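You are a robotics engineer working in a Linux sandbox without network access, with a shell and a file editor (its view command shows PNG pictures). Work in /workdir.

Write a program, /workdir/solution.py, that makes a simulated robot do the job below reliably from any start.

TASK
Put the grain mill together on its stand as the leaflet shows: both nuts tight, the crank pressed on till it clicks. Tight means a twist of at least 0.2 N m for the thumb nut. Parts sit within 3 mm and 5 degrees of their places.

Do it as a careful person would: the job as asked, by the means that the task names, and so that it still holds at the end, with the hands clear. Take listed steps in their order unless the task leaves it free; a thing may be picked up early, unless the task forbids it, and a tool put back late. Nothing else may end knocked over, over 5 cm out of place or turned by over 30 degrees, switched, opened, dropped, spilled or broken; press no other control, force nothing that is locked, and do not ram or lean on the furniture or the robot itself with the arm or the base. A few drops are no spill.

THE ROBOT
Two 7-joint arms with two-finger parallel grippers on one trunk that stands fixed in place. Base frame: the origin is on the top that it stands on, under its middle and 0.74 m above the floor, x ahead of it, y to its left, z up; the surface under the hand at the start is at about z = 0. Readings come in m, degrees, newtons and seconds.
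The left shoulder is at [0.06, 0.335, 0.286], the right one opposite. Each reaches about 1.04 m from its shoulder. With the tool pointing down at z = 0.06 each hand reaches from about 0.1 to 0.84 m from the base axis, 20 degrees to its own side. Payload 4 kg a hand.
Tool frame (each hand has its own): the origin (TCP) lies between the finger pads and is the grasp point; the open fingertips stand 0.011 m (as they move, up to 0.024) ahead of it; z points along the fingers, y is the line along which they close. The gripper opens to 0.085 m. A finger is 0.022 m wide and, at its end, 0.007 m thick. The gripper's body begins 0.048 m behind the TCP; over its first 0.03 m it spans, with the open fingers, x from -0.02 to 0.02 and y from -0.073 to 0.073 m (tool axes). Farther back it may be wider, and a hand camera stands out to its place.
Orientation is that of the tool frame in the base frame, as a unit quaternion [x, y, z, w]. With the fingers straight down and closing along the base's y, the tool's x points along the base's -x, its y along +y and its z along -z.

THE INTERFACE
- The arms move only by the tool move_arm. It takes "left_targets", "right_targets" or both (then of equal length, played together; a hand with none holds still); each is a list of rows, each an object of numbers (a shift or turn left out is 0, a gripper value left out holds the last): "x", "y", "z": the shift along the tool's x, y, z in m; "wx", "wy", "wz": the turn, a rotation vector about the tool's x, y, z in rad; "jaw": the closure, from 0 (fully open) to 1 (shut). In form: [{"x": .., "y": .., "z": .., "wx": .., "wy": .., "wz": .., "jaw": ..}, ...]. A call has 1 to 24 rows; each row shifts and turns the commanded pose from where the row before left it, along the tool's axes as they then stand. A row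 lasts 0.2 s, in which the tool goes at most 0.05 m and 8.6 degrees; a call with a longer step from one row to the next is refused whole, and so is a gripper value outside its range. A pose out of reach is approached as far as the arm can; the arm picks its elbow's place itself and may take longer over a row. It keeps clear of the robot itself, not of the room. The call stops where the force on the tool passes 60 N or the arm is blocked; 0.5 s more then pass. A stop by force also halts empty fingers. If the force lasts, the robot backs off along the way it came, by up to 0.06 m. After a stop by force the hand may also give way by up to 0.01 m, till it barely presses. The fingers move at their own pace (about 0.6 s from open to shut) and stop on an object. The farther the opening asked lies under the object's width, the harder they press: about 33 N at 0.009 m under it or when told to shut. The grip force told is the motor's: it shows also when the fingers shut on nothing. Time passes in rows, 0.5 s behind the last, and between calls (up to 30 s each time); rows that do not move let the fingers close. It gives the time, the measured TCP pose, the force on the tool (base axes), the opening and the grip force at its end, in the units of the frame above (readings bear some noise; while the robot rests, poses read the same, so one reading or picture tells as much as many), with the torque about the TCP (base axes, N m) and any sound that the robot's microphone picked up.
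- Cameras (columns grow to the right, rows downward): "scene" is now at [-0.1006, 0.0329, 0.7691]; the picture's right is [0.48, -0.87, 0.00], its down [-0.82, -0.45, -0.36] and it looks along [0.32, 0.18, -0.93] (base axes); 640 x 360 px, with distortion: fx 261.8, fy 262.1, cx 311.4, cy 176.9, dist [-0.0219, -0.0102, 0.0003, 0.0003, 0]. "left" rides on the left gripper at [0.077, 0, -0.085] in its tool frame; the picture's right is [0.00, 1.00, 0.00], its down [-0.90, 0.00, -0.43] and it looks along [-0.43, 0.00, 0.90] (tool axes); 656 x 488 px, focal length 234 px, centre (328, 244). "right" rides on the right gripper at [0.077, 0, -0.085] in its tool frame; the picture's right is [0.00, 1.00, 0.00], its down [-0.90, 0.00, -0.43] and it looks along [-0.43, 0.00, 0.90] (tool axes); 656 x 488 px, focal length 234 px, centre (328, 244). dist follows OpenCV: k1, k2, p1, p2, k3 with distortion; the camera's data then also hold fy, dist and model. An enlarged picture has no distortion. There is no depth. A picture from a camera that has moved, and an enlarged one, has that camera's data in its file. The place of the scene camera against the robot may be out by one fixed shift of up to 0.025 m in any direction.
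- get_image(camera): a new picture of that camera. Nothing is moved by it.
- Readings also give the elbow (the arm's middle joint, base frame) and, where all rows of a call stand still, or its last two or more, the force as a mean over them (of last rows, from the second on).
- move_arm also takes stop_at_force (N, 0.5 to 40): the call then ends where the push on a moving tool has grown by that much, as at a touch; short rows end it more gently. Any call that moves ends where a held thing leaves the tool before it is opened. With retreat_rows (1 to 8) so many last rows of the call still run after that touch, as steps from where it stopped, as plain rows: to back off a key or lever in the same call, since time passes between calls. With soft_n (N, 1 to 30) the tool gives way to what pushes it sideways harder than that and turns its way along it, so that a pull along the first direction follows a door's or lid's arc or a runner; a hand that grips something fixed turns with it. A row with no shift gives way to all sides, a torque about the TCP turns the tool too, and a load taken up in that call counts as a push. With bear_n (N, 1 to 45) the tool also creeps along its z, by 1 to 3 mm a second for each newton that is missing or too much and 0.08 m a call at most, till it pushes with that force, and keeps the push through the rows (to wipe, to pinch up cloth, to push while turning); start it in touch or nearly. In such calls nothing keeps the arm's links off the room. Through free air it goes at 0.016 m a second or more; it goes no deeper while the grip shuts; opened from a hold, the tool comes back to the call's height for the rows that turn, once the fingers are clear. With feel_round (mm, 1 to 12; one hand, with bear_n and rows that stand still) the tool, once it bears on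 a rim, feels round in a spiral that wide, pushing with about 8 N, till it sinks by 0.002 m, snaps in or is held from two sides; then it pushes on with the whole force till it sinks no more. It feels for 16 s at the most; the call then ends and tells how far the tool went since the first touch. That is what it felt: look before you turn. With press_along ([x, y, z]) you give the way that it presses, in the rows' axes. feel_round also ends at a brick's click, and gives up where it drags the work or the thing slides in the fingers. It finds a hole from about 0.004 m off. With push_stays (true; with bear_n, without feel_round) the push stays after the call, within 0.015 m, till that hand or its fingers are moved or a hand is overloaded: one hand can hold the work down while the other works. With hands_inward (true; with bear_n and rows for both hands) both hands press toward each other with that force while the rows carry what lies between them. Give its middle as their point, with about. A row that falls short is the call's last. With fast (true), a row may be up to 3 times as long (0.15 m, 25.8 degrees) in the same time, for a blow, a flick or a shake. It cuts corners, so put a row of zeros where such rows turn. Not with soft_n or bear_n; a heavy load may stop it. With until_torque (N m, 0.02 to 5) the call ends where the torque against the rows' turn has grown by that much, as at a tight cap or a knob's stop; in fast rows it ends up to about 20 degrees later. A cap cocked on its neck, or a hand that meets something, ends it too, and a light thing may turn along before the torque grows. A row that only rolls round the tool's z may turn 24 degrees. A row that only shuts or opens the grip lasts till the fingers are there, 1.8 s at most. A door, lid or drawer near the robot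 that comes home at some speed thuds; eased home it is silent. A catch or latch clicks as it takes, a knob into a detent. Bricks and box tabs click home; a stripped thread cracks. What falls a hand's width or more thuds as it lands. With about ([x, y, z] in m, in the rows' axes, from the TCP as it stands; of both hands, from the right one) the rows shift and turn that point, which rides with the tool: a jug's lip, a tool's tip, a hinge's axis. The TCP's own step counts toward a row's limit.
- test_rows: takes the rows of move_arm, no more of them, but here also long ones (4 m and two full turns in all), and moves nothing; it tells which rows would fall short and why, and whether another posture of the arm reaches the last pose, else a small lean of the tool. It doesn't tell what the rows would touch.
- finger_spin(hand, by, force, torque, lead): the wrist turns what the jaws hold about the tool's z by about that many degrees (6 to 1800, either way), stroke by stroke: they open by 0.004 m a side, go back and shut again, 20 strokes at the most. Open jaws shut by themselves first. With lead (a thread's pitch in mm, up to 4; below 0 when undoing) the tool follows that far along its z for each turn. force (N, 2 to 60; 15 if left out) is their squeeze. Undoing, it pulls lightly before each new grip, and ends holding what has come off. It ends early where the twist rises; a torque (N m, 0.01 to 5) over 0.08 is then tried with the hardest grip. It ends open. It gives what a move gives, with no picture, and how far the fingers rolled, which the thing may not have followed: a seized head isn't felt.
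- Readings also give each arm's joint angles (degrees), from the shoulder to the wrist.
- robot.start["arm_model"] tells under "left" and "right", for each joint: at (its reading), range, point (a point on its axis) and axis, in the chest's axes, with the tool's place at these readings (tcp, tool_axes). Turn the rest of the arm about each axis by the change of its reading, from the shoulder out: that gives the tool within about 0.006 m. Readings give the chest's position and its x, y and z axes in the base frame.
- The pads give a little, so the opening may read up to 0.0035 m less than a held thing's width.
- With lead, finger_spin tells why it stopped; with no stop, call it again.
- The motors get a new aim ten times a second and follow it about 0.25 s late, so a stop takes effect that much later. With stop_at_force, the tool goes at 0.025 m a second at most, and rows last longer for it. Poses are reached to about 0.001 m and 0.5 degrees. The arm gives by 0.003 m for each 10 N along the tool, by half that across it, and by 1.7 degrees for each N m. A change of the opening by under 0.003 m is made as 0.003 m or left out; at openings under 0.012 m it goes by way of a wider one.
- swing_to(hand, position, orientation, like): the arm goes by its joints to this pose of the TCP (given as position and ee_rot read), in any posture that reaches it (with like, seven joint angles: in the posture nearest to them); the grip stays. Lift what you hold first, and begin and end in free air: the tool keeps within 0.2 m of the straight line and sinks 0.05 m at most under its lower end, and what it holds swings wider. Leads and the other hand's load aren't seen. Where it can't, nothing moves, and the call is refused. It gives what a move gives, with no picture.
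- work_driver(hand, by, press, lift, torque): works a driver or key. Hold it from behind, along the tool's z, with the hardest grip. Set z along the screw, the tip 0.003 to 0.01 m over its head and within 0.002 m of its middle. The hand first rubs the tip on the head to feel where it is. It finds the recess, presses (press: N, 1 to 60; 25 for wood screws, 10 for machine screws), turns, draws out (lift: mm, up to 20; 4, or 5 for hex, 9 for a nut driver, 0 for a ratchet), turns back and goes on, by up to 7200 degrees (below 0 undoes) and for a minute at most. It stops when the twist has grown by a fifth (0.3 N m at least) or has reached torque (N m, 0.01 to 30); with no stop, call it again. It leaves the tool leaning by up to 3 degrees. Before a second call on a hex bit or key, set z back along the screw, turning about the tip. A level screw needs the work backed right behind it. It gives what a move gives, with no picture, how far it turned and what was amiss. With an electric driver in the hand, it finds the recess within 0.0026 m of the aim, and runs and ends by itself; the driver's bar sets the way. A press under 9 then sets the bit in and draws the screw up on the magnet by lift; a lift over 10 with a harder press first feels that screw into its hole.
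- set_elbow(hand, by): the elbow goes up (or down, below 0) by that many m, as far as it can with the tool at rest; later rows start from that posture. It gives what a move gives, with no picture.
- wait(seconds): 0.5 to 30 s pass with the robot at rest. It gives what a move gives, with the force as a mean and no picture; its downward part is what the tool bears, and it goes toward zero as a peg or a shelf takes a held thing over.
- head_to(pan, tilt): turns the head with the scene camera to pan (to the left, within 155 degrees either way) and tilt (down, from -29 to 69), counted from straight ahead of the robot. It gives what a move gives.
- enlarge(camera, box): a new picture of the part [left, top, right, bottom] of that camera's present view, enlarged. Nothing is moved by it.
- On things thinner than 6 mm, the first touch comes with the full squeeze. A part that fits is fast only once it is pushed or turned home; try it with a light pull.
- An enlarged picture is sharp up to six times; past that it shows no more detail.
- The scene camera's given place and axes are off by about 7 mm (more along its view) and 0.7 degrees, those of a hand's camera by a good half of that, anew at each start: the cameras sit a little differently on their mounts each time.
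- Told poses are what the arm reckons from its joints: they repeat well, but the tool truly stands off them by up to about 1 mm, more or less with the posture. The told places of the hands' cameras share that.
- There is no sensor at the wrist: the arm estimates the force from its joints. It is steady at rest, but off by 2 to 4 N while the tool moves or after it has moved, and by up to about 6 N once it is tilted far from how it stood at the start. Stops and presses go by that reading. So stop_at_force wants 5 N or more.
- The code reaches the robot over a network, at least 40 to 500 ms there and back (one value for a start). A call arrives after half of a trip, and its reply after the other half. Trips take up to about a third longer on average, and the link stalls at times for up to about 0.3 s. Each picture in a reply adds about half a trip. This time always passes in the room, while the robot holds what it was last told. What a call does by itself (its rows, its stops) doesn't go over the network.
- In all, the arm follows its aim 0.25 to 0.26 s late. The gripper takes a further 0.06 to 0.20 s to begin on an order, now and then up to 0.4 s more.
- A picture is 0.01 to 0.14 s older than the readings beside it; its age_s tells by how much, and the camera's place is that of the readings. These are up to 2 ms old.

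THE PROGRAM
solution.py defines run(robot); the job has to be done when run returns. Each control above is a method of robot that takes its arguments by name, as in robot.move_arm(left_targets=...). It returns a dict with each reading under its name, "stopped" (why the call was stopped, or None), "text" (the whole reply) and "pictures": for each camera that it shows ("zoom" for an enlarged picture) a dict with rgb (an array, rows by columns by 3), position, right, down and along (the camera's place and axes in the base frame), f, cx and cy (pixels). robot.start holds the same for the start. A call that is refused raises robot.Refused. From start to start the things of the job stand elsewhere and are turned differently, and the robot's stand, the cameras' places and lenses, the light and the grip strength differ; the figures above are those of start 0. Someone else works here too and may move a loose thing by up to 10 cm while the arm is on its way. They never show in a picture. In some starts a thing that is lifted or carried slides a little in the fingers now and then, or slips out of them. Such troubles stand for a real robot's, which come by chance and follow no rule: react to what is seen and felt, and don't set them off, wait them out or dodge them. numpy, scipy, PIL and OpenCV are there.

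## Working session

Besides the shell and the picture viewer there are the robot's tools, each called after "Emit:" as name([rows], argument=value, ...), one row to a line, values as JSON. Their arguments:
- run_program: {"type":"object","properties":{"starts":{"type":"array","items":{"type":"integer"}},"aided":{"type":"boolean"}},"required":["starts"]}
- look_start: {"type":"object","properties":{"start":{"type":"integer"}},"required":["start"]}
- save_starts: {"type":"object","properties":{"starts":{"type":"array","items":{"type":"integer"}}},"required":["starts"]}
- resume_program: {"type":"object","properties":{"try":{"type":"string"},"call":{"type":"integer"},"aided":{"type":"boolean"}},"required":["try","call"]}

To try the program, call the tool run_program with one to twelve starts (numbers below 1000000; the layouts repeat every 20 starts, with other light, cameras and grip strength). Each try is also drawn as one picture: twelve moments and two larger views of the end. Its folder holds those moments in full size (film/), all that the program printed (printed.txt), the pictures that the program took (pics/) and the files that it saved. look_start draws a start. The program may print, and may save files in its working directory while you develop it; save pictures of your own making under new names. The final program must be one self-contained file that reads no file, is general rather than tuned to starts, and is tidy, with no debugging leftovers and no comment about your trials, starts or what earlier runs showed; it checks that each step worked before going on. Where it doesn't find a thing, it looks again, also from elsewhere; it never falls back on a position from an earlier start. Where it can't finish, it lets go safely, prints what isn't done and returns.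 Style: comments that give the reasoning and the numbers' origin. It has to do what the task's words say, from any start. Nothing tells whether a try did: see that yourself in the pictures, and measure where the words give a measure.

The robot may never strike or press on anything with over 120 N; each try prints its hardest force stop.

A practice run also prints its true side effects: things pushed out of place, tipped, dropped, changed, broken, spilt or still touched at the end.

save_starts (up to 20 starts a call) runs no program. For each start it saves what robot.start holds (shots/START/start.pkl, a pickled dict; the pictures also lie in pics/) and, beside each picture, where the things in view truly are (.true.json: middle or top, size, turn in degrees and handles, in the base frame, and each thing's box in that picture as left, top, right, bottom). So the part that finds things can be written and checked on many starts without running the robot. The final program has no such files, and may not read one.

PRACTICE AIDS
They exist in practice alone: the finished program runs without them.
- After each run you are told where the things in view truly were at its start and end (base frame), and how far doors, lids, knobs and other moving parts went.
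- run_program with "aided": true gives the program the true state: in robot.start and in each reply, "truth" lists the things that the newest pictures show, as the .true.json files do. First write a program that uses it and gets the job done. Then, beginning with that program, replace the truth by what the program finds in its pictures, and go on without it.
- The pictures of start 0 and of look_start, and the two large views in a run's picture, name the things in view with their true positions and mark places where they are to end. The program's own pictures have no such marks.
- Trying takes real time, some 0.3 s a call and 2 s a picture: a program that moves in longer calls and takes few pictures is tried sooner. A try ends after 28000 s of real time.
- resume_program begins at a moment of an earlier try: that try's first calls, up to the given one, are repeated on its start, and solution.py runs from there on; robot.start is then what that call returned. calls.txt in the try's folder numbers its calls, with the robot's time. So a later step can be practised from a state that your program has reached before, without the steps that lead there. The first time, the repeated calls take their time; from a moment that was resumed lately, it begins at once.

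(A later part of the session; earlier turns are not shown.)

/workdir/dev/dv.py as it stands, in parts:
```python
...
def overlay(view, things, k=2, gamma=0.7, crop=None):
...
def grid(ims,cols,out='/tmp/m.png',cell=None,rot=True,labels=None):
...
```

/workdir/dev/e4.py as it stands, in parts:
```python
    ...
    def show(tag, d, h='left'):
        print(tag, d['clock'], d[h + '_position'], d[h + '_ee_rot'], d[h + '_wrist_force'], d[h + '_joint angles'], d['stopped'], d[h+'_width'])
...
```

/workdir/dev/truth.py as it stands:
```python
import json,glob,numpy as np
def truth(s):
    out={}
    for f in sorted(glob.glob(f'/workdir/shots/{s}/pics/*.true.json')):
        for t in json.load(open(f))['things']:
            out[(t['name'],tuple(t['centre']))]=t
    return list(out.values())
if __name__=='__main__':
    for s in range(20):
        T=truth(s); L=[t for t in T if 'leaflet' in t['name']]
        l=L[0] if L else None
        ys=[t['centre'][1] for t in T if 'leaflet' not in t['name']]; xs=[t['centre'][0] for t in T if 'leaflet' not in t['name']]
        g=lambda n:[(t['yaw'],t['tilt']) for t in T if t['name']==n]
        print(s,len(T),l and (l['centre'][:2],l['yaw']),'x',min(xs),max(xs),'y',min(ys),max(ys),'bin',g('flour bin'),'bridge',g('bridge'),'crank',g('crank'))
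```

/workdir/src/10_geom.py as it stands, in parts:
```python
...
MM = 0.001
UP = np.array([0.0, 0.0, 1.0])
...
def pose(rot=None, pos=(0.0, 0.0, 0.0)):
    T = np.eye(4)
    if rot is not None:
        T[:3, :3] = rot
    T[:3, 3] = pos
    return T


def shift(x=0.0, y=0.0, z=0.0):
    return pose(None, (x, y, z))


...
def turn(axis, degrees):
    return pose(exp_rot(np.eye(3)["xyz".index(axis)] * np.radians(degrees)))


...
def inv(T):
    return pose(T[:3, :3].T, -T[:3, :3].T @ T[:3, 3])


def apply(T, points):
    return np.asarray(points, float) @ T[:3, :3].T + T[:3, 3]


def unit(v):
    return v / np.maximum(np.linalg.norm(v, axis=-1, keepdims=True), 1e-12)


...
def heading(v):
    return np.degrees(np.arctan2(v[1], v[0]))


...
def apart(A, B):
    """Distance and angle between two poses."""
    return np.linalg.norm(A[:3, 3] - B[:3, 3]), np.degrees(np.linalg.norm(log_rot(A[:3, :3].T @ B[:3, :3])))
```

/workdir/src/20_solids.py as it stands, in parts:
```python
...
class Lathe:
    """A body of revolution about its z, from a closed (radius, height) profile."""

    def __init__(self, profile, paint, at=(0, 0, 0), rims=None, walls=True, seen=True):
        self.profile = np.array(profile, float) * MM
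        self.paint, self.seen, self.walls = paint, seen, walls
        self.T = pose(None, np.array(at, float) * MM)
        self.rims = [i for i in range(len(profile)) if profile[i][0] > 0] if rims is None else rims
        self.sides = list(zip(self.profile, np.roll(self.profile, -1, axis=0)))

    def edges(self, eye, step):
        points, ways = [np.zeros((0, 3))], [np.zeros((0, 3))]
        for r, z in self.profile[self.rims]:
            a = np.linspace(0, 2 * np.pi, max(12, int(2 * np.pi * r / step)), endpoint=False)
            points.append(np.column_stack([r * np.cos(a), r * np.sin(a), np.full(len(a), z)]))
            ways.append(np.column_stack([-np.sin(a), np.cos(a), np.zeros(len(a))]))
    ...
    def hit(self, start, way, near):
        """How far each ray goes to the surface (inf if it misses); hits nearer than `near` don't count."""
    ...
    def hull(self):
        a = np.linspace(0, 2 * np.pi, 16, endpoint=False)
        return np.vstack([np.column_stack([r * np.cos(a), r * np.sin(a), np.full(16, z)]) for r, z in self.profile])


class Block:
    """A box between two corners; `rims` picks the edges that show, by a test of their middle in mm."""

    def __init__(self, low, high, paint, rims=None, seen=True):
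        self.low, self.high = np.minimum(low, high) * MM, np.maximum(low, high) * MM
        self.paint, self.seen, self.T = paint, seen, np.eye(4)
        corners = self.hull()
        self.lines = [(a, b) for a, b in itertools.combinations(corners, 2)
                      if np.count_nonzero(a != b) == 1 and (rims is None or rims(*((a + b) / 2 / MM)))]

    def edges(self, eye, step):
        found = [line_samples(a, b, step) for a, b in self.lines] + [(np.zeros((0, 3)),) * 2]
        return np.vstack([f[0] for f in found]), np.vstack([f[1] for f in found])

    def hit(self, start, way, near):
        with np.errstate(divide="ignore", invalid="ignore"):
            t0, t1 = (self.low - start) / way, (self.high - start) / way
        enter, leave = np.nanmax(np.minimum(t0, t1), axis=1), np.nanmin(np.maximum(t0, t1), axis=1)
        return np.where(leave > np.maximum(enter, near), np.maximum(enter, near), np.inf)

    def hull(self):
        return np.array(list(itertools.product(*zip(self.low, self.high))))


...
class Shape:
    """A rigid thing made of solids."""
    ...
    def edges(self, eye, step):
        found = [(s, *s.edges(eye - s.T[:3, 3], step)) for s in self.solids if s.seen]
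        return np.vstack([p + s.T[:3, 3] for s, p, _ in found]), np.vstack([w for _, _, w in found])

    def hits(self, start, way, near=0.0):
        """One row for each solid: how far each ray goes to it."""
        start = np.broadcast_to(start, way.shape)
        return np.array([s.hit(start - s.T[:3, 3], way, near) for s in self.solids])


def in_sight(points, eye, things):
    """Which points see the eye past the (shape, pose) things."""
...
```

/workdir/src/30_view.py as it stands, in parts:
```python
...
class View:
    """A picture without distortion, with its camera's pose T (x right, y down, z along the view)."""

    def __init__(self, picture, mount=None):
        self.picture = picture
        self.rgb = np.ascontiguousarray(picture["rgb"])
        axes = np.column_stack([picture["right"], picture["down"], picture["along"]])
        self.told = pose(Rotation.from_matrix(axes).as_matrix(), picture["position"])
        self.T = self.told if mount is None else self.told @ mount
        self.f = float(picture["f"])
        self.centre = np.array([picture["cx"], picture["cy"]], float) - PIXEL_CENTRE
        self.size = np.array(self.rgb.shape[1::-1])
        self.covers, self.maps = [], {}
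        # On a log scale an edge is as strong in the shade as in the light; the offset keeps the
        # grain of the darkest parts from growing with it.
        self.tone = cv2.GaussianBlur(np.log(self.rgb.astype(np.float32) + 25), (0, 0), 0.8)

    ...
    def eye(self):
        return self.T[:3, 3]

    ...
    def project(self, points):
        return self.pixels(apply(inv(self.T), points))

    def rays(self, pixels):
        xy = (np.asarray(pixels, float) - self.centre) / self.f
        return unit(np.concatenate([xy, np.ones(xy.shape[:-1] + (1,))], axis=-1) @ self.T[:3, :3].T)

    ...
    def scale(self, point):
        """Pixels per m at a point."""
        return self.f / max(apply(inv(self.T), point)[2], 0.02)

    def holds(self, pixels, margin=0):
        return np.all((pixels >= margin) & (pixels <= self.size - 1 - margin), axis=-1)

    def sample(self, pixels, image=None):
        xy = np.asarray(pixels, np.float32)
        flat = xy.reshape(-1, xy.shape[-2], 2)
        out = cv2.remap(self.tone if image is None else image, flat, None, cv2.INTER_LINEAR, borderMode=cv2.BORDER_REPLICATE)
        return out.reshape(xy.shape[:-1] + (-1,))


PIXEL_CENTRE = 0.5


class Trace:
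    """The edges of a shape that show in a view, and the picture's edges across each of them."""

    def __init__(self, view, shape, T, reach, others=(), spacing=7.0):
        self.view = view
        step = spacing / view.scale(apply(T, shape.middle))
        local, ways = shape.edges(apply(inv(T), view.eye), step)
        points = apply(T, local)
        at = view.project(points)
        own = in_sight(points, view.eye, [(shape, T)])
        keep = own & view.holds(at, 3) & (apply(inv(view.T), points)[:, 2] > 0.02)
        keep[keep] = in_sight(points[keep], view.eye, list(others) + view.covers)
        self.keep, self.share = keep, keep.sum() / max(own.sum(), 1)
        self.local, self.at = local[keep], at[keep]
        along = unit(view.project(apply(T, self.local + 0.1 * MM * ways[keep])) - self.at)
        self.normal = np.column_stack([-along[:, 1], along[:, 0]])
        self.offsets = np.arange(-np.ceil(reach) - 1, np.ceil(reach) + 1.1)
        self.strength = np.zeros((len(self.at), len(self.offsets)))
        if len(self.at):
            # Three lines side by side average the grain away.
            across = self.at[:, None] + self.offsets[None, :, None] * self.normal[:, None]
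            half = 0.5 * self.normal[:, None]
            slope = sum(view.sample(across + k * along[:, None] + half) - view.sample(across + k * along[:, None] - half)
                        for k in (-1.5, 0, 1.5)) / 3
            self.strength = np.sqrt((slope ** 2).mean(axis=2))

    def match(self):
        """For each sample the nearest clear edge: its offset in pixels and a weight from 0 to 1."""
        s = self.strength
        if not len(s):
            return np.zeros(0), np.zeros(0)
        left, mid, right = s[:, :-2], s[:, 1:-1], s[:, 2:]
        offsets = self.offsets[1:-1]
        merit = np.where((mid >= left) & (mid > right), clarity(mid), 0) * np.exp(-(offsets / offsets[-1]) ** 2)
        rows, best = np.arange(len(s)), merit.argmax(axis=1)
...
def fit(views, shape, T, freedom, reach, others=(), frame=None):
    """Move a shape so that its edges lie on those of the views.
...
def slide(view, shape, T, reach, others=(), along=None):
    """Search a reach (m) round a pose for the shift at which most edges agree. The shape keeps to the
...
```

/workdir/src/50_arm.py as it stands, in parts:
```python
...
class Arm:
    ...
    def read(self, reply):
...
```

View /tmp/m.png

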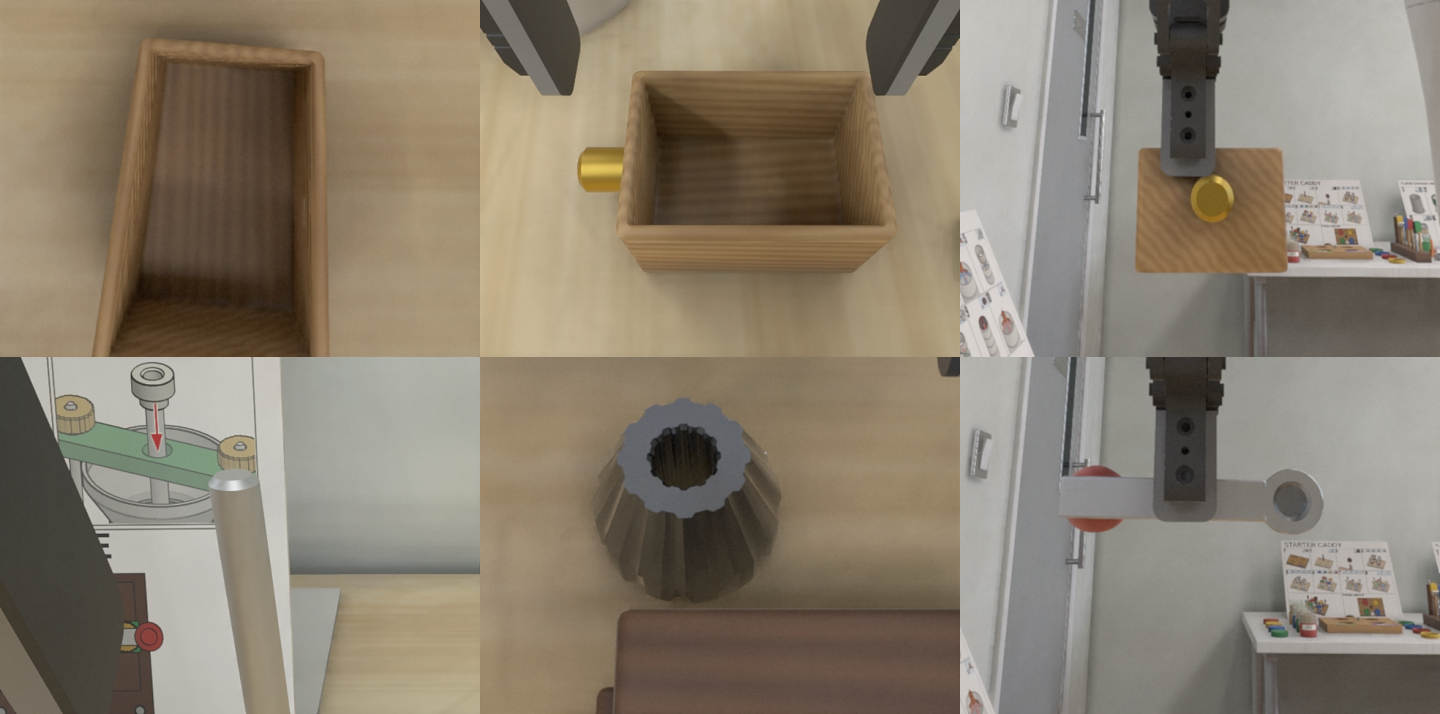

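```bash
cd /workdir; python3 - <<'E'
import re
s=open('src/20_solids.py').read()
s=s.replace('''    """A body of revolution about its z, from a closed (radius, height) profile."""

    def __init__(self, profile, paint, at=(0, 0, 0), rims=None, walls=True, seen=True):
        self.profile = np.array(profile, float) * MM
        self.paint, self.seen, self.walls = paint, seen, walls
        self.T = pose(None, np.array(at, float) * MM)
''','''    """A body of revolution from a closed (radius, height) profile; `rims` picks the corners that show."""

    def __init__(self, profile, paint=None, at=(0, 0, 0), along="z", rims=None, walls=True):
        self.profile = np.array(profile, float) * MM
        self.paint, self.walls = paint, walls
        self.T = shift(*np.array(at, float) * MM) @ turn("y", 90 if along == "x" else 0)
''')
s=s.replace('''    def __init__(self, low, high, paint, rims=None, seen=True):
        self.low, self.high = np.minimum(low, high) * MM, np.maximum(low, high) * MM
        self.paint, self.seen, self.T = paint, seen, np.eye(4)
''','''    def __init__(self, low, high, paint=None, rims=None):
        self.low, self.high = np.minimum(low, high) * MM, np.maximum(low, high) * MM
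        self.paint, self.T = paint, np.eye(4)
''')
s=s.replace('''        found = [(s, *s.edges(eye - s.T[:3, 3], step)) for s in self.solids if s.seen]
        return np.vstack([p + s.T[:3, 3] for s, p, _ in found]), np.vstack([w for _, _, w in found])
''','''        found = [(s.T, *s.edges(apply(inv(s.T), eye), step)) for s in self.solids]
        return np.vstack([apply(T, p) for T, p, _ in found]), np.vstack([w @ T[:3, :3].T for T, _, w in found])
''')
s=s.replace('''        return np.array([s.hit(start - s.T[:3, 3], way, near) for s in self.solids])
''','''        return np.array([s.hit((start - s.T[:3, 3]) @ s.T[:3, :3], way @ s.T[:3, :3], near) for s in self.solids])
''')
open('src/20_solids.py','w').write(s)
E
cat > src/40_mill.py <<'E'
# ----------------------------------------------------------------------------------------------
# The mill. Sizes (mm) are measured on its parts; each has its origin in the middle of its underside.
# ----------------------------------------------------------------------------------------------

PLATE, DECK, DECK_FRONT = 8.0, 72.0, -44.6      # the stand's origin is under the spindle, x to its back
POST_Y, POST_TOP = 52.0, 182.3


def tube(inner, outer, height, paint, chamfer=0.0):
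    """A ring with a chamfer round the top of its bore."""
    top = [(inner + chamfer, height), (inner, height - chamfer)] if chamfer else [(inner, height)]
    return Shape(Lathe([(inner, 0), (outer, 0), (outer, height)] + top, paint))


def circle(radius, x, y, z):
    return Lathe([(radius, 0), (radius + 0.01, 0)], at=(x, y, z + 0.01), rims=[0], walls=False)


POSTS = [Lathe([(0, DECK), (3, DECK), (3, POST_TOP - 1), (2, POST_TOP), (0, POST_TOP)], at=(0, y, 0), rims=[3])
         for y in (-POST_Y, POST_Y)]
STAND = Shape(
    Block((-117.2, -71.4, 0), (51, 71.4, PLATE), "walnut"),
    Block((DECK_FRONT, -61.5, 62), (44.6, 61.5, DECK), "walnut", lambda x, y, z: z > 71 or x < -44 and abs(y) > 61),
    *[Block((DECK_FRONT, 32.2 * s, PLATE), (44.6, 61.5 * s, 62), "walnut", lambda x, y, z: x < -44 and 9 < z < 61) for s in (-1, 1)],
    Lathe([(30.35, DECK), (34.85, DECK), (34.85, DECK + 5.65), (32.2, DECK + 5.65), (30.35, DECK + 3.8)], rims=[2, 3, 4], walls=False),
    Lathe([(8.2, DECK - 7), (12, DECK - 7), (12, DECK + 0.8), (9.26, DECK + 0.8), (8.2, DECK - 0.2)], rims=[2, 3], walls=False),
    *[circle(4.1, x, y, PLATE + 2) for x in (-61.9, -103.7) for y in (-59.8, 59.8)],
    *POSTS)
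BIN = Shape(
    Block((-42, -30, 0), (42, 30, 4), "teak", lambda x, y, z: z < 1),
    *[Block((-42, 26 * s, 0), (42, 30 * s, 46), "teak", lambda x, y, z: z > 45 and x == 0 or abs(y) > 29 and z == 23) for s in (-1, 1)],
    *[Block((38 * s, -30, 0), (42 * s, 30, 46), "teak", lambda x, y, z: z > 45 and y == 0) for s in (-1, 1)],
    Lathe([(0, 0), (6.5, 0), (8, 1.5), (8, 16), (0, 16)], "brass", at=(-58, 0, 27.5), along="x", rims=[2]))
BUSH = Shape(Lathe([(5.3, 0), (6.9, 0), (8, 1.1), (8, 8), (11.8, 8), (11.8, 18), (6.5, 18), (5.3, 17)], "white"))
SPINDLE = Shape(Lathe([(0, 0), (3.9, 0), (5, 1.1), (5, 16), (8.85, 16), (8.85, 21), (5, 21), (5, 132.6), (3.6, 134), (0, 134)]))
HOLDER = Shape(Block((-30, -30, 0), (30, 30, 6), "teak"), Block((-24, -24, 6), (24, 24, 30), "teak"))
SPACER = tube(5.4, 9.7, 9, "red", 1.2)
CONE = Shape(Lathe([(5.7, 0), (16.5, 0), (10.3, 26), (5.7, 26)], "iron"))
HOUSING = Shape(Lathe([(21.15, 0), (29.9, 0), (29.9, 38), (27.2, 38), (25.9, 36.8), (25.9, 26.2), (21.15, 26.2)], "green"))
RING_BURR = Shape(Lathe([(19.4, 0), (24.2, 0), (25.5, 1.3), (25.5, 22.7), (24.2, 24), (19.4, 24)], "iron"))
HOPPER = Shape(Lathe([(26.1, 0), (29.9, 0), (29.9, 15.4), (44, 37.7), (44, 46), (41.25, 46), (41.25, 38.5), (26.1, 15.4)], "tin"))
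BRIDGE = Shape(Block((-64, -13, 0), (64, 13, 10), "green"), circle(8.4, 0, 0, 10), *[circle(3.65, x, 0, 10) for x in (-POST_Y, POST_Y)])
NUT = Shape(Lathe([(3.3, 0), (5.8, 0), (5.8, 4), (12.8, 4), (12.8, 14), (3.3, 14)], "brass"))
SETTING_RING = tube(6.1, 15.65, 10, "iron")
CRANK = Shape(
    Lathe([(0, 14), (5.4, 14), (5.4, 1.3), (6.7, 0), (11, 0), (11, 17), (0, 17)]),
    Block((8, -6.9, 0), (82, 6.9, 4.7)),
    Lathe([(0, 4.7), (7, 4.7), (12, 16), (12, 32), (6.9, 37), (0, 37)], "red", at=(72, 0, 0), rims=[4]))


E
cat > dev/data.py <<'E'
exec(open('/workdir/dev/dv.py').read())
from importlib import util
sys.path.insert(0,'/workdir/dev')
from truth import truth
def survey(s): return pickle.load(open(glob.glob(f'/workdir/runs/00[89]_start{s}/log.pkl')[0],'rb'))
SH={'flour bin':BIN,'bush':BUSH,'spindle':SPINDLE,'spacer':SPACER,'cone burr':CONE,'burr housing':HOUSING,'ring burr':RING_BURR,'hopper':HOPPER,'bridge':BRIDGE,'setting ring':SETTING_RING,'thumb nut':NUT,'crank':CRANK,'spindle holder':HOLDER}
def true_pose(t):
    n=t['name']; c=np.array(t['centre']); sh=SH[n]
    R=turn('z',t['yaw']+(90 if n=='flour bin' else 0))@turn('x',t['tilt'] if n=='crank' else 0)
    return shift(*c)@R@shift(*-sh.middle)
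E
cat > /tmp/a.py <<'E'
exec(open('/workdir/dev/data.py').read())
out={}
for s in range(20):
    log=survey(s); V=[]
    for h in ('left','right'):
        b=np.median(np.vstack([e['zoom']['rgb'][::4,::4].reshape(-1,3) for e in log if e['hand']==h and e['T'][0,3]<0.4]),0)
        for e in log:
            if e['hand']==h:
                v=View(e['zoom']); w=cv2.GaussianBlur(v.rgb.astype(np.float32),(0,0),1.0)/b*np.array([140,118,85]); t=w.sum(2)+10
                v.hue=np.dstack([np.log(t/353),(w[...,0]-w[...,2])/t,(2*w[...,1]-w[...,0]-w[...,2])/t]).astype(np.float32); V.append(v)
    out.setdefault('bench',[]).append(np.vstack([v.hue[200:400:9,50:600:9].reshape(-1,3) for v in V[:1]+V[-1:]]))
    for t in truth(s):
        if t['name'] not in SH: continue
        sh=SH[t['name']]; T=true_pose(t); c=apply(T,sh.middle)
        vs=[v for v in V if v.holds(v.project(apply(T,sh.hull)),5).all()]
        vs.sort(key=lambda v:np.linalg.norm(v.eye-c))
        for v in vs[:2]:
            A,sc=slide(v,sh,T,0.012)
            A,f=fit([v],sh,A,(.003,.003,.001,0,0,2),0.002)
            out.setdefault(('score',t['name']),[]).append([sc,f,np.linalg.norm(A[:2,3]-T[:2,3])*1000])
            p=v.project(apply(A,sh.hull)); lo,hi=p.min(0),p.max(0)
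            g=np.stack(np.meshgrid(np.linspace(lo[0],hi[0],24),np.linspace(lo[1],hi[1],24)),-1).reshape(-1,2)
            H=sh.hits(apply(inv(A),v.eye),v.rays(g)@A[:3,:3]); k=H.argmin(0); ok=np.isfinite(H.min(0)); col=v.sample(g,v.hue)
            for i,so in enumerate(sh.solids):
                out.setdefault((t['name'],so.paint),[]).append(col[ok&(k==i)])
for k,v in out.items():
    v=np.vstack(v); q=np.percentile(v,[5,20,50,80,95],axis=0).T
    print(str(k).ljust(34),' | '.join(' '.join(f'{x:5.2f}' for x in r) for r in q))
E
python3 /tmp/a.py
```

```text
bench                              -0.99 -0.69 -0.09  0.08  0.15 |  0.05  0.14  0.16  0.17  0.23 | -0.05 -0.02  0.03  0.04  0.04
('score', 'bush')                   0.74  0.76  0.78  0.81  0.84 |  0.54  0.58  0.65  0.71  0.75 |  1.03  2.50  4.47  6.96 10.59
('bush', 'white')                  -0.66 -0.02  0.26  0.37  0.45 |  0.02  0.02  0.03  0.05  0.08 |  0.00  0.01  0.01  0.01  0.02
('score', 'spindle')                0.37  0.40  0.48  0.55  0.61 |  0.45  0.52  0.61  0.66  0.72 |  0.78  1.76  3.56  5.49  7.39
('spindle', None)                  -0.43 -0.33 -0.21 -0.00  0.19 |  0.01  0.02  0.12  0.16  0.18 | -0.00  0.00  0.01  0.02  0.03
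('score', 'spacer')                 0.59  0.70  0.72  0.74  0.74 |  0.61  0.65  0.69  0.74  0.77 |  0.69  2.17  3.84  6.21 10.26
('spacer', 'red')                  -1.10 -0.74 -0.52 -0.37 -0.26 |  0.24  0.30  0.33  0.36  0.40 | -0.32 -0.30 -0.26 -0.18 -0.09
('score', 'cone burr')              0.56  0.59  0.65  0.68  0.72 |  0.60  0.63  0.68  0.74  0.78 |  1.07  1.80  4.36  7.00  9.07
('cone burr', 'iron')              -1.68 -1.03 -0.81 -0.57 -0.35 | -0.01  0.01  0.12  0.16  0.17 | -0.00  0.01  0.02  0.03  0.04
('score', 'burr housing')           0.56  0.63  0.65  0.66  0.69 |  0.49  0.53  0.59  0.67  0.70 |  2.35  3.43  4.65  8.56 10.77
('burr housing', 'green')          -1.38 -1.12 -0.78 -0.46 -0.28 | -0.05 -0.03  0.00  0.11  0.15 |  0.13  0.20  0.33  0.44  0.55
('score', 'ring burr')              0.59  0.61  0.64  0.67  0.70 |  0.52  0.56  0.60  0.64  0.66 |  0.73  1.93  3.23  5.83  7.67
('ring burr', 'iron')              -1.29 -1.03 -0.77 -0.54 -0.32 | -0.01  0.01  0.05  0.14  0.17 | -0.00  0.00  0.01  0.03  0.04
('score', 'hopper')                 0.63  0.66  0.70  0.73  0.77 |  0.51  0.61  0.71  0.79  0.83 |  1.46  3.21  4.97  8.09 10.66
('hopper', 'tin')                  -0.66 -0.51 -0.37 -0.12  0.14 |  0.01  0.02  0.04  0.08  0.13 | -0.00  0.00  0.01  0.02  0.02
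('score', 'bridge')                 0.66  0.69  0.71  0.78  0.79 |  0.59  0.67  0.75  0.85  0.90 |  1.47  2.26  4.50  7.15  9.82
('bridge', 'green')                -0.95 -0.65 -0.54 -0.45 -0.35 | -0.05 -0.04 -0.03  0.03  0.12 |  0.15  0.30  0.40  0.44  0.46
('bridge', None)                   -0.85 -0.78 -0.62 -0.58 -0.56 | -0.02 -0.02  0.00  0.03  0.03 |  0.31  0.32  0.33  0.36  0.39
('score', 'setting ring')           0.66  0.68  0.70  0.73  0.75 |  0.65  0.72  0.76  0.78  0.81 |  1.03  2.19  3.86  7.39 10.42
('setting ring', 'iron')           -1.28 -1.06 -0.89 -0.71 -0.53 | -0.01 -0.00  0.01  0.08  0.14 | -0.01 -0.00  0.01  0.01  0.02
('score', 'thumb nut')              0.64  0.67  0.71  0.73  0.76 |  0.54  0.61  0.71  0.78  0.84 |  1.08  2.11  4.26  6.74 10.83
('thumb nut', 'brass')             -0.75 -0.51 -0.36 -0.16  0.01 |  0.25  0.31  0.35  0.37  0.39 |  0.05  0.09  0.13  0.14  0.15
('score', 'crank')                  0.52  0.55  0.59  0.67  0.71 |  0.58  0.62  0.68  0.73  0.81 |  0.79  1.88  3.58  5.98  7.96
('crank', None)                    -0.50 -0.30 -0.02  0.18  0.36 | -0.00  0.01  0.03  0.10  0.15 | -0.01  0.00  0.01  0.02  0.03
('crank', 'red')                   -0.91 -0.70 -0.53 -0.40 -0.30 |  0.27  0.34  0.38  0.42  0.44 | -0.36 -0.35 -0.32 -0.28 -0.15
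('score', 'spindle holder')         0.46  0.49  0.51  0.57  0.61 |  0.53  0.57  0.62  0.68  0.75 |  0.92  1.98  3.08  5.69  7.70
('spindle holder', 'teak')         -0.76 -0.54 -0.34 -0.20 -0.10 |  0.06  0.21  0.23  0.24  0.27 | -0.01 -0.00  0.01  0.01  0.02
('score', 'flour bin')              0.41  0.44  0.47  0.52  0.54 |  0.40  0.46  0.52  0.57  0.61 |  1.28  2.85  4.93  8.39 10.65
('flour bin', 'teak')              -1.31 -0.98 -0.71 -0.36 -0.16 |  0.18  0.20  0.23  0.28  0.31 | -0.02 -0.02 -0.01  0.01  0.02
('flour bin', 'brass')             -0.83 -0.65 -0.41 -0.13  0.11 |  0.23  0.31  0.36  0.40  0.45 |  0.04  0.07  0.12  0.14  0.15
```

```bash
cd /workdir; python3 - <<'E'
s=open('src/30_view.py').read()
s=s.replace('''    def __init__(self, picture, mount=None):
        self.picture = picture
''','''    def __init__(self, picture, mount=None, bench=None):
        self.picture, self.bench, self.hue = picture, bench, None
''')
s=s.replace('''PIXEL_CENTRE = 0.5
''','''PIXEL_CENTRE = 0.5
''')
s=s.replace('''        return out.reshape(xy.shape[:-1] + (-1,))
''','''        return out.reshape(xy.shape[:-1] + (-1,))

    def paint(self, name):
        """How well each pixel fits a paint, from 0 to 1. The bench's colour serves as the white balance."""
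        if self.hue is None:
            rgb = cv2.GaussianBlur(self.rgb.astype(np.float32), (0, 0), 1.0) * (BENCH_RGB / self.bench).astype(np.float32)
            r, g, b = cv2.split(rgb)
            total = r + g + b + 10
            self.hue = np.log(total / np.float32(BENCH_RGB.sum() + 10)), (r - b) / total, (2 * g - r - b) / total
        if name not in self.maps:
            self.maps[name] = np.prod([np.clip(np.minimum(h - low, high - h) / blur + 0.5, 0, 1)
                                       for h, (low, high), blur in zip(self.hue, PAINTS[name], (0.25, 0.04, 0.02))], axis=0)
        return self.maps[name]

    def from_above(self, image, z, grid, outside=0.0):
        """An image of this view, redrawn on the grid as if all of it lay at the height z."""
        K = np.array([[self.f, 0, self.centre[0]], [0, self.f, self.centre[1]], [0, 0, 1]])
        H = K @ inv(self.T)[:3] @ np.array([[0, grid.step, grid.low[0]], [grid.step, 0, grid.low[1]], [0, 0, z], [0, 0, 1]])
        out = cv2.warpPerspective(image, H, grid.shape[::-1], flags=cv2.INTER_LINEAR | cv2.WARP_INVERSE_MAP, borderValue=outside)
        behind = H[2, 0] * np.arange(grid.shape[1]) + (H[2, 1] * np.arange(grid.shape[0]) + H[2, 2])[:, None] < 0.02
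        out[behind] = outside
        return out


class Grid:
    """Cells on the bench: rows along x, columns along y."""

    def __init__(self, low, high, step):
        self.low, self.step = np.array(low, float), step
        self.shape = tuple(int(n) for n in np.round((np.array(high) - low) / step) + 1)

    def places(self):
        return self.low + self.step * np.stack(np.indices(self.shape), axis=-1)

    def cells(self, points):
        at = np.clip(np.round((points[..., :2] - self.low) / self.step).astype(int), 0, np.array(self.shape) - 1)
        return at[..., 0], at[..., 1]


BENCH = Grid((-0.15, -1.0), (0.85, 1.0), 2 * MM)
BENCH_RGB = np.array([140.0, 118.0, 85.0])
# For each paint the range of: log brightness against the bench, (R - B) / sum and (2G - R - B) / sum.
PAINTS = {
    "bench": ((-1.0, 0.7), (0.11, 0.215), (0.012, 0.07)),
    "white": ((-0.25, 2.0), (-0.05, 0.09), (-0.03, 0.04)),
    "tin": ((-0.85, 1.0), (-0.06, 0.10), (-0.03, 0.04)),
    "iron": ((-4.0, -0.45), (-0.08, 0.16), (-0.02, 0.045)),
    "red": ((-1.4, 0.4), (0.18, 0.60), (-0.60, -0.12)),
    "green": ((-1.8, 0.3), (-0.20, 0.18), (0.12, 0.90)),
    "brass": ((-1.1, 0.8), (0.23, 0.60), (0.045, 0.22)),
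    "teak": ((-1.5, 0.3), (0.18, 0.36), (-0.045, 0.025)),
    "walnut": ((-2.2, -0.35), (0.02, 0.26), (-0.12, -0.012)),
}
''')
open('src/30_view.py','w').write(s)
E
cat > src/45_find.py <<'E'
# ----------------------------------------------------------------------------------------------
# Finding things on the bench
# ----------------------------------------------------------------------------------------------

def likeness(view, shape, T, others=()):
    """The share of a shape's visible surface that shows its paints; each paint counts alike."""
    box = view.project(apply(T, shape.hull))
    pixels = np.stack(np.meshgrid(*np.linspace(box.min(0), box.max(0), 28).T), axis=-1).reshape(-1, 2)
    way = view.rays(pixels)
    far = shape.hits(apply(inv(T), view.eye), way @ T[:3, :3])
    seen = np.isfinite(far.min(0)) & view.holds(pixels)
    seen[seen] = in_sight(view.eye + way[seen] * far.min(0)[seen, None], view.eye, list(others) + view.covers)
    paints = np.array([str(s.paint) for s in shape.solids])[far.argmin(0)]
    shares = [view.sample(pixels[seen & (paints == p)], view.paint(p)).mean()
              for p in PAINTS if np.count_nonzero(seen & (paints == p)) > 3]
    return float(np.mean(shares)) if shares else 0.0


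def showing(view, shape, T, others=()):
    """The share of a shape that a view can show."""
    points = apply(T, shape.hull[::max(1, len(shape.hull) // 24)])
    within = view.holds(view.project(points), 2) & (apply(inv(view.T), points)[:, 2] > 0.02)
    return float(np.mean(within & in_sight(points + 0.5 * MM * UP, view.eye, list(others) + view.covers)))


class Kind:
    """How to know a thing: its shape, the paint that gives it away, the poses it rests in, and the
    headings it may have."""

    def __init__(self, shape, paint, rests=(np.eye(4),), headings=(0,)):
        self.shape, self.paint, self.headings = shape, paint, headings
        painted = Shape(*[s for s in shape.solids if s.paint == paint])
        self.rests = [shift(*-apply(R, painted.middle)[:2]) @ R for R in rests]     # centred on the paint
        self.level = max(apply(rests[0], painted.middle)[2], 0.75 * apply(rests[0], painted.hull)[:, 2].max())
        # The paint's footprint over all headings, less a band round it that should be free of that paint.
        reach = np.linalg.norm(painted.size[:2]) / 2 + 16 * MM
        reach = np.ceil(reach / BENCH.step) * BENCH.step
        places = Grid((-reach, -reach), (reach, reach), BENCH.step).places()
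        above = np.concatenate([places, np.ones(places.shape[:2] + (1,))], axis=2).reshape(-1, 3)
        inside = 0
        for h in headings:
            back = inv(turn("z", h) @ self.rests[0])
            inside += np.isfinite(painted.hits(apply(back, above), np.tile(-back[:3, 2] + 1e-6, (len(above), 1))).min(0))
        inside = inside.reshape(places.shape[:2])
        gap = ndimage.distance_transform_edt(~ndimage.binary_fill_holes(inside > 0)) * BENCH.step
        band = (gap > 8 * MM) & (gap < 16 * MM)
        self.kernel = (inside / inside.sum() - 0.8 * band / band.sum()).astype(np.float32)

    def hints(self, views, count):
        """The places whose paint fits best."""
        merit = np.max([cv2.filter2D(v.from_above(v.paint(self.paint), self.level, BENCH), -1, self.kernel) for v in views], axis=0)
        places, found = BENCH.places(), []
        while len(found) < count and merit.max() > 0.12:
            found.append(places[np.unravel_index(merit.argmax(), merit.shape)])
            merit[np.linalg.norm(places - found[-1], axis=2) < max(15 * MM, 0.4 * self.shape.size[:2].min())] = 0
        return found

    def judge(self, view, T, reach, others=()):
        """Settle a pose on a view, and tell how well edges and paint agree (0 to 1)."""
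        T = slide(view, self.shape, T, reach, others)[0]
        level = shift(*apply(T, self.shape.middle))
        spin = 6 if len(self.headings) > 1 else 0
        T, edges = fit([view], self.shape, T, (2 * MM, 2 * MM, 0.7 * MM, 0, 0, spin), (3 if spin else 1.5) * MM, others, level)
        return T, edges * np.sqrt(likeness(view, self.shape, T, others))

    def best_views(self, views, T, others):
        merit = [showing(v, self.shape, T, others) for v in views]
        order = sorted(range(len(views)), key=lambda i: -merit[i] ** 3 * views[i].scale(T[:3, 3]) * unit(views[i].eye - T[:3, 3])[2] ** 2)
        return [views[i] for i in order[:3] if merit[i] > 0.6]

    def find(self, views, others=(), count=5):
        """(score, pose) for each likely place, the best first."""
        found = []
        for place in self.hints(views, count):
            starts = [shift(*place) @ turn("z", h) @ R for R in self.rests for h in self.headings]
            chosen = self.best_views(views, starts[len(self.headings) // 2], others)
            if not chosen:
                continue
            reach = 10 * MM + 0.1 * self.shape.size.max()
            slid = sorted((slide(chosen[0], self.shape, T, reach, others) for T in starts), key=lambda r: -r[1])
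            T, score = max((self.judge(chosen[0], T, 3 * MM, others) for T, _ in slid[:4]), key=lambda r: r[1])
            scores = sorted([score] + [self.judge(v, T, 10 * MM, others)[1] for v in chosen[1:]])
            found.append((float(np.mean(scores[-2:])), T))
        found.sort(key=lambda r: -r[0])
        return [f for i, f in enumerate(found) if all(apart(f[1], g[1])[0] > 15 * MM for g in found[:i])]


E
cat > /tmp/a.py <<'E'
exec(open('/workdir/dev/data.py').read())
ALL=range(0,360,15)
LY=lambda s: shift(z=11.5*MM)@turn('x',s*88)@shift(z=-0.0185)
HS=Shape(*HOLDER.solids,Lathe(SPINDLE.solids[0].profile/MM,at=(0,0,14)))
K={'flour bin':Kind(BIN,'teak',headings=ALL),'bush':Kind(BUSH,'white'),'spindle holder':Kind(HS,'teak',headings=range(0,90,15)),'spacer':Kind(SPACER,'red'),'cone burr':Kind(CONE,'iron'),'burr housing':Kind(HOUSING,'green'),
'ring burr':Kind(RING_BURR,'iron'),'hopper':Kind(HOPPER,'tin'),'bridge':Kind(BRIDGE,'green',headings=range(0,180,10)),'setting ring':Kind(SETTING_RING,'iron'),'thumb nut':Kind(NUT,'brass'),'crank':Kind(CRANK,'red',rests=[LY(1),LY(-1)],headings=ALL)}
KS=Kind(STAND,'walnut',headings=range(-18,19,6))
for s in map(int,sys.argv[1:]):
    t0=time.time(); log=survey(s); V=[]
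    for h in ('left','right'):
        b=np.median(np.vstack([e['zoom']['rgb'][::4,::4].reshape(-1,3) for e in log if e['hand']==h and e['T'][0,3]<0.4]),0)
        V+=[View(e['zoom'],None,b) for e in log if e['hand']==h]
    f=KS.find(V,count=3); S=f[0][1]
    line=f'{s}: stand {S[0,3]:.3f},{S[1,3]:.3f},{heading(S[:,0]):.1f} {[round(x[0],2) for x in f]}'
    TR=truth(s)
    for n,k in K.items():
        f=k.find(V,[(STAND,S)],count=8); tt=[true_pose(t) for t in TR if t['name']==n.replace('spindle holder','spindle holder')] or [shift(*t['centre'][:2]) for t in TR if t['name']=='spindle']
        good=lambda T: any(apart(T,t)[0]<0.016 and (n not in('flour bin','crank') or apart(T,t)[1]<10) for t in tt)
        g=[sc for sc,T in f if good(T)]; b=[sc for sc,T in f if not good(T)]
        line+=f" | {n[:6]} {'!!' if len(g)<len(tt) or b and min(g)<max(b) else ''}{min(g) if g else 0:.2f}/{max(b) if b else 0:.2f}"
    print(line,f'{time.time()-t0:.0f}s',flush=True)
E
(python3 /tmp/a.py 0 1 2 3 4 5 6 7 8 9 > /tmp/o1 2>&1 &  python3 /tmp/a.py 10 11 12 13 14 15 16 17 18 19 > /tmp/o2 2>&1; wait); cat /tmp/o1 /tmp/o2
```

```text
0: stand 0.379,0.049,-0.2 [0.53, 0.21, 0.17] | flour  0.54/0.21 | bush !!0.59/0.44 | spindl 0.66/0.32 | spacer 0.67/0.44 | cone b 0.53/0.50 | burr h 0.61/0.21 | ring b 0.51/0.35 | hopper 0.67/0.36 | bridge 0.81/0.12 | settin 0.72/0.44 | thumb  0.68/0.16 | crank 0.74/0.30 12s
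1: stand 0.380,0.049,-0.4 [0.67, 0.21, 0.17] | flour  0.35/0.19 | bush 0.60/0.38 | spindl 0.59/0.32 | spacer 0.67/0.31 | cone b !!0.00/0.46 | burr h 0.60/0.20 | ring b 0.51/0.35 | hopper 0.73/0.36 | bridge 0.85/0.08 | settin 0.70/0.49 | thumb  0.63/0.27 | crank 0.71/0.28 11s
2: stand 0.379,0.161,-0.0 [0.64, 0.15] | flour  0.36/0.20 | bush 0.57/0.34 | spindl 0.64/0.31 | spacer 0.71/0.37 | cone b 0.60/0.52 | burr h 0.57/0.14 | ring b 0.54/0.35 | hopper 0.63/0.38 | bridge 0.70/0.00 | settin 0.76/0.41 | thumb  0.57/0.25 | crank 0.71/0.18 11s
3: stand 0.379,0.049,-0.1 [0.55, 0.21, 0.18] | flour  0.56/0.26 | bush 0.53/0.39 | spindl 0.57/0.34 | spacer 0.68/0.34 | cone b !!0.00/0.46 | burr h 0.49/0.19 | ring b 0.53/0.27 | hopper 0.55/0.37 | bridge 0.80/0.00 | settin 0.53/0.47 | thumb  0.78/0.18 | crank 0.61/0.30 11s
4: stand 0.383,0.049,-0.1 [0.54, 0.19, 0.13] | flour  0.31/0.18 | bush 0.53/0.38 | spindl 0.61/0.30 | spacer 0.64/0.39 | cone b 0.56/0.48 | burr h 0.62/0.18 | ring b 0.51/0.30 | hopper 0.48/0.37 | bridge 0.67/0.14 | settin 0.74/0.42 | thumb  !!0.59/0.27 | crank !!0.37/0.49 11s
5: stand 0.378,0.043,0.3 [0.66, 0.18] | flour  !!0.00/0.27 | bush 0.62/0.36 | spindl 0.63/0.34 | spacer 0.67/0.40 | cone b 0.58/0.47 | burr h 0.66/0.21 | ring b 0.49/0.33 | hopper 0.72/0.43 | bridge 0.82/0.30 | settin 0.76/0.50 | thumb  0.66/0.28 | crank 0.76/0.33 11s
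6: stand 0.386,0.046,-0.4 [0.57, 0.36, 0.17] | flour  0.47/0.25 | bush 0.59/0.45 | spindl 0.54/0.32 | spacer 0.71/0.37 | cone b 0.61/0.45 | burr h 0.67/0.09 | ring b 0.55/0.29 | hopper 0.68/0.34 | bridge 0.74/0.16 | settin 0.74/0.58 | thumb  0.63/0.25 | crank 0.61/0.29 11s
7: stand 0.379,0.147,-0.0 [0.69, 0.29, 0.17] | flour  0.50/0.22 | bush 0.60/0.42 | spindl 0.66/0.36 | spacer 0.71/0.45 | cone b 0.65/0.50 | burr h 0.59/0.15 | ring b 0.57/0.37 | hopper 0.65/0.40 | bridge !!0.00/0.15 | settin 0.75/0.49 | thumb  0.73/0.27 | crank 0.73/0.23 11s
8: stand 0.384,-0.001,-0.3 [0.69, 0.16] | flour  0.44/0.25 | bush 0.57/0.32 | spindl 0.60/0.40 | spacer 0.68/0.30 | cone b 0.65/0.49 | burr h 0.55/0.09 | ring b 0.61/0.32 | hopper 0.60/0.36 | bridge 0.68/0.18 | settin 0.70/0.40 | thumb  0.63/0.27 | crank 0.58/0.27 11s
9: stand 0.382,0.056,-0.1 [0.68, 0.25, 0.2] | flour  0.55/0.33 | bush 0.61/0.45 | spindl 0.66/0.39 | spacer 0.73/0.41 | cone b !!0.00/0.46 | burr h 0.67/0.21 | ring b 0.48/0.35 | hopper 0.75/0.39 | bridge 0.39/0.22 | settin 0.73/0.49 | thumb  0.74/0.27 | crank 0.42/0.28 11s
10: stand 0.381,-0.047,0.1 [0.69, 0.37, 0.15] | flour  0.51/0.23 | bush 0.55/0.42 | spindl 0.68/0.35 | spacer 0.67/0.32 | cone b !!0.00/0.47 | burr h 0.61/0.11 | ring b 0.47/0.39 | hopper 0.68/0.38 | bridge 0.84/0.13 | settin 0.71/0.47 | thumb  0.70/0.26 | crank 0.59/0.16 11s
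11: stand 0.379,0.100,0.3 [0.64, 0.26, 0.12] | flour  0.31/0.22 | bush 0.61/0.44 | spindl 0.63/0.30 | spacer 0.44/0.41 | cone b 0.56/0.45 | burr h 0.57/0.10 | ring b 0.48/0.37 | hopper 0.66/0.43 | bridge 0.60/0.16 | settin 0.75/0.42 | thumb  0.66/0.26 | crank 0.82/0.31 11s
12: stand 0.332,-0.052,0.0 [0.71, 0.46, 0.17] | flour  !!0.00/0.54 | bush 0.62/0.39 | spindl 0.62/0.40 | spacer 0.68/0.27 | cone b 0.66/0.48 | burr h 0.59/0.13 | ring b 0.57/0.36 | hopper 0.60/0.36 | bridge 0.79/0.21 | settin 0.74/0.42 | thumb  0.65/0.23 | crank 0.47/0.12 10s
13: stand 0.383,0.055,-0.2 [0.63, 0.3, 0.19] | flour  0.50/0.26 | bush 0.56/0.38 | spindl 0.49/0.37 | spacer 0.67/0.31 | cone b 0.64/0.45 | burr h 0.69/0.12 | ring b 0.55/0.33 | hopper 0.73/0.34 | bridge 0.92/0.55 | settin 0.66/0.49 | thumb  0.68/0.25 | crank 0.73/0.13 11s
14: stand 0.382,0.146,0.1 [0.71, 0.22, 0.17] | flour  0.50/0.23 | bush 0.63/0.46 | spindl 0.62/0.35 | spacer 0.61/0.42 | cone b !!0.00/0.53 | burr h 0.53/0.09 | ring b 0.62/0.37 | hopper 0.54/0.43 | bridge 0.77/0.11 | settin 0.74/0.44 | thumb  0.70/0.39 | crank 0.76/0.32 11s
15: stand 0.384,0.054,0.2 [0.64, 0.25, 0.14] | flour  0.45/0.22 | bush 0.68/0.34 | spindl 0.66/0.32 | spacer 0.73/0.42 | cone b 0.63/0.54 | burr h 0.57/0.24 | ring b 0.63/0.36 | hopper 0.64/0.36 | bridge 0.80/0.14 | settin 0.78/0.42 | thumb  0.75/0.25 | crank 0.63/0.25 11s
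16: stand 0.380,-0.051,-0.1 [0.74, 0.36, 0.15] | flour  0.48/0.21 | bush !!0.66/0.41 | spindl 0.65/0.35 | spacer 0.69/0.28 | cone b 0.71/0.49 | burr h 0.67/0.16 | ring b 0.61/0.27 | hopper 0.62/0.39 | bridge 0.86/0.17 | settin 0.77/0.46 | thumb  0.74/0.30 | crank !!0.46/0.56 11s
17: stand 0.379,0.050,0.4 [0.61, 0.23, 0.19] | flour  0.63/0.28 | bush 0.64/0.34 | spindl 0.65/0.40 | spacer 0.73/0.44 | cone b !!0.00/0.50 | burr h 0.68/0.22 | ring b 0.54/0.32 | hopper 0.76/0.43 | bridge 0.86/0.11 | settin 0.74/0.49 | thumb  0.81/0.26 | crank !!0.00/0.44 11s
18: stand 0.382,0.153,-0.2 [0.64, 0.25, 0.15] | flour  0.54/0.23 | bush 0.67/0.33 | spindl 0.65/0.31 | spacer 0.65/0.40 | cone b 0.65/0.46 | burr h 0.52/0.10 | ring b 0.56/0.49 | hopper 0.62/0.45 | bridge 0.73/0.00 | settin 0.79/0.41 | thumb  0.59/0.27 | crank 0.55/0.27 11s
19: stand 0.380,-0.354,-0.4 [0.58, 0.2, 0.19] | flour  !!0.00/0.23 | bush 0.51/0.27 | spindl 0.50/0.33 | spacer 0.58/0.30 | cone b 0.51/0.49 | burr h 0.53/0.10 | ring b 0.45/0.34 | hopper 0.67/0.38 | bridge 0.64/0.13 | settin 0.65/0.48 | thumb  0.48/0.14 | crank 0.30/0.13 11s
```

```bash
cd /workdir; cat > dev/kinds.py <<'E'
ALL=range(0,360,15)
LY=lambda s: shift(z=11.5*MM)@turn('x',s*88)@shift(z=-0.0185)
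HS=Shape(*HOLDER.solids,Lathe(SPINDLE.solids[0].profile/MM,at=(0,0,14)))
K={'flour bin':Kind(BIN,'teak',headings=ALL),'bush':Kind(BUSH,'white'),'spindle holder':Kind(HS,'teak',headings=range(0,90,15)),'spacer':Kind(SPACER,'red'),'cone burr':Kind(CONE,'iron'),'burr housing':Kind(HOUSING,'green'),
'ring burr':Kind(RING_BURR,'iron'),'hopper':Kind(HOPPER,'tin'),'bridge':Kind(BRIDGE,'green',headings=range(0,180,10)),'setting ring':Kind(SETTING_RING,'iron'),'thumb nut':Kind(NUT,'brass'),'crank':Kind(CRANK,'red',rests=[LY(1),LY(-1)],headings=ALL)}
KS=Kind(STAND,'walnut',headings=range(-18,19,6))
def views(s):
    log=survey(s); V=[]
    for h in ('left','right'):
        b=np.median(np.vstack([e['zoom']['rgb'][::4,::4].reshape(-1,3) for e in log if e['hand']==h and e['T'][0,3]<0.4]),0)
        V+=[View(e['zoom'],None,b) for e in log if e['hand']==h]
    return V
E
cat > /tmp/a.py <<'E'
exec(open('/workdir/dev/data.py').read()); exec(open('dev/kinds.py').read())
ims=[];labs=[]
for s,n in [(4,'crank'),(16,'crank'),(17,'crank'),(19,'crank'),(7,'bridge'),(9,'bridge'),(12,'flour bin'),(1,'flour bin'),(11,'flour bin'),(11,'spacer'),(19,'cone burr'),(0,'cone burr')]:
    V=views(s); k=K[n]; S=KS.find(V,count=1)[0][1]
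    t=[true_pose(t) for t in truth(s) if t['name']==n][0]
    f=k.find(V,[(STAND,S)],count=8); T=min(f,key=lambda r:apart(r[1],t)[0])
    v=k.best_views(V,t,[(STAND,S)])[0]
    A,sc=k.judge(v,t,0.01,[(STAND,S)])
    ims+=[overlay(v,[(k.shape,A)],k=2,crop=True),overlay(v,[(k.shape,T[1])],k=2,crop=True)]; labs+=[f'{s} true {sc:.2f} {likeness(v,k.shape,A):.2f}',f'found {T[0]:.2f}']
grid(ims,8,cell=(200,200),labels=labs)
E
python3 /tmp/a.py
```

```text
Traceback (most recent call last):
  File "/tmp/a.py", line 7, in <module>
    v=k.best_views(V,t,[(STAND,S)])[0]
      ~~~~~~~~~~~~~~~~~~~~~~~~~~~~~^^^
IndexError: list index out of range
```

View /tmp/m.png

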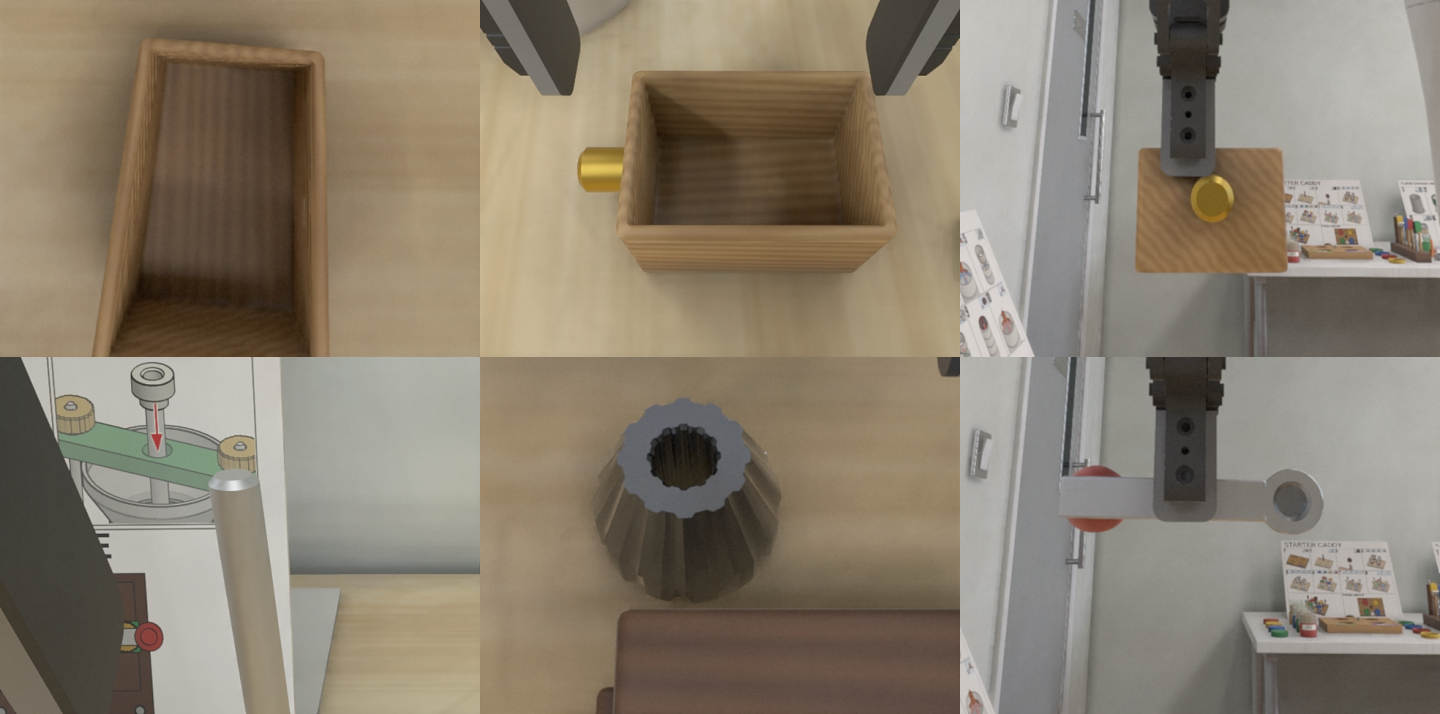

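```bash
cd /workdir; sed -i 's/    v=k.best_views(V,t,\[(STAND,S)\])\[0\]/    v=k.best_views(V,t,[(STAND,S)])\n    if not v: print(s,n,"unseen"); continue\n    v=v[0]/' /tmp/a.py; python3 /tmp/a.py
```

```text
11 spacer unseen
```

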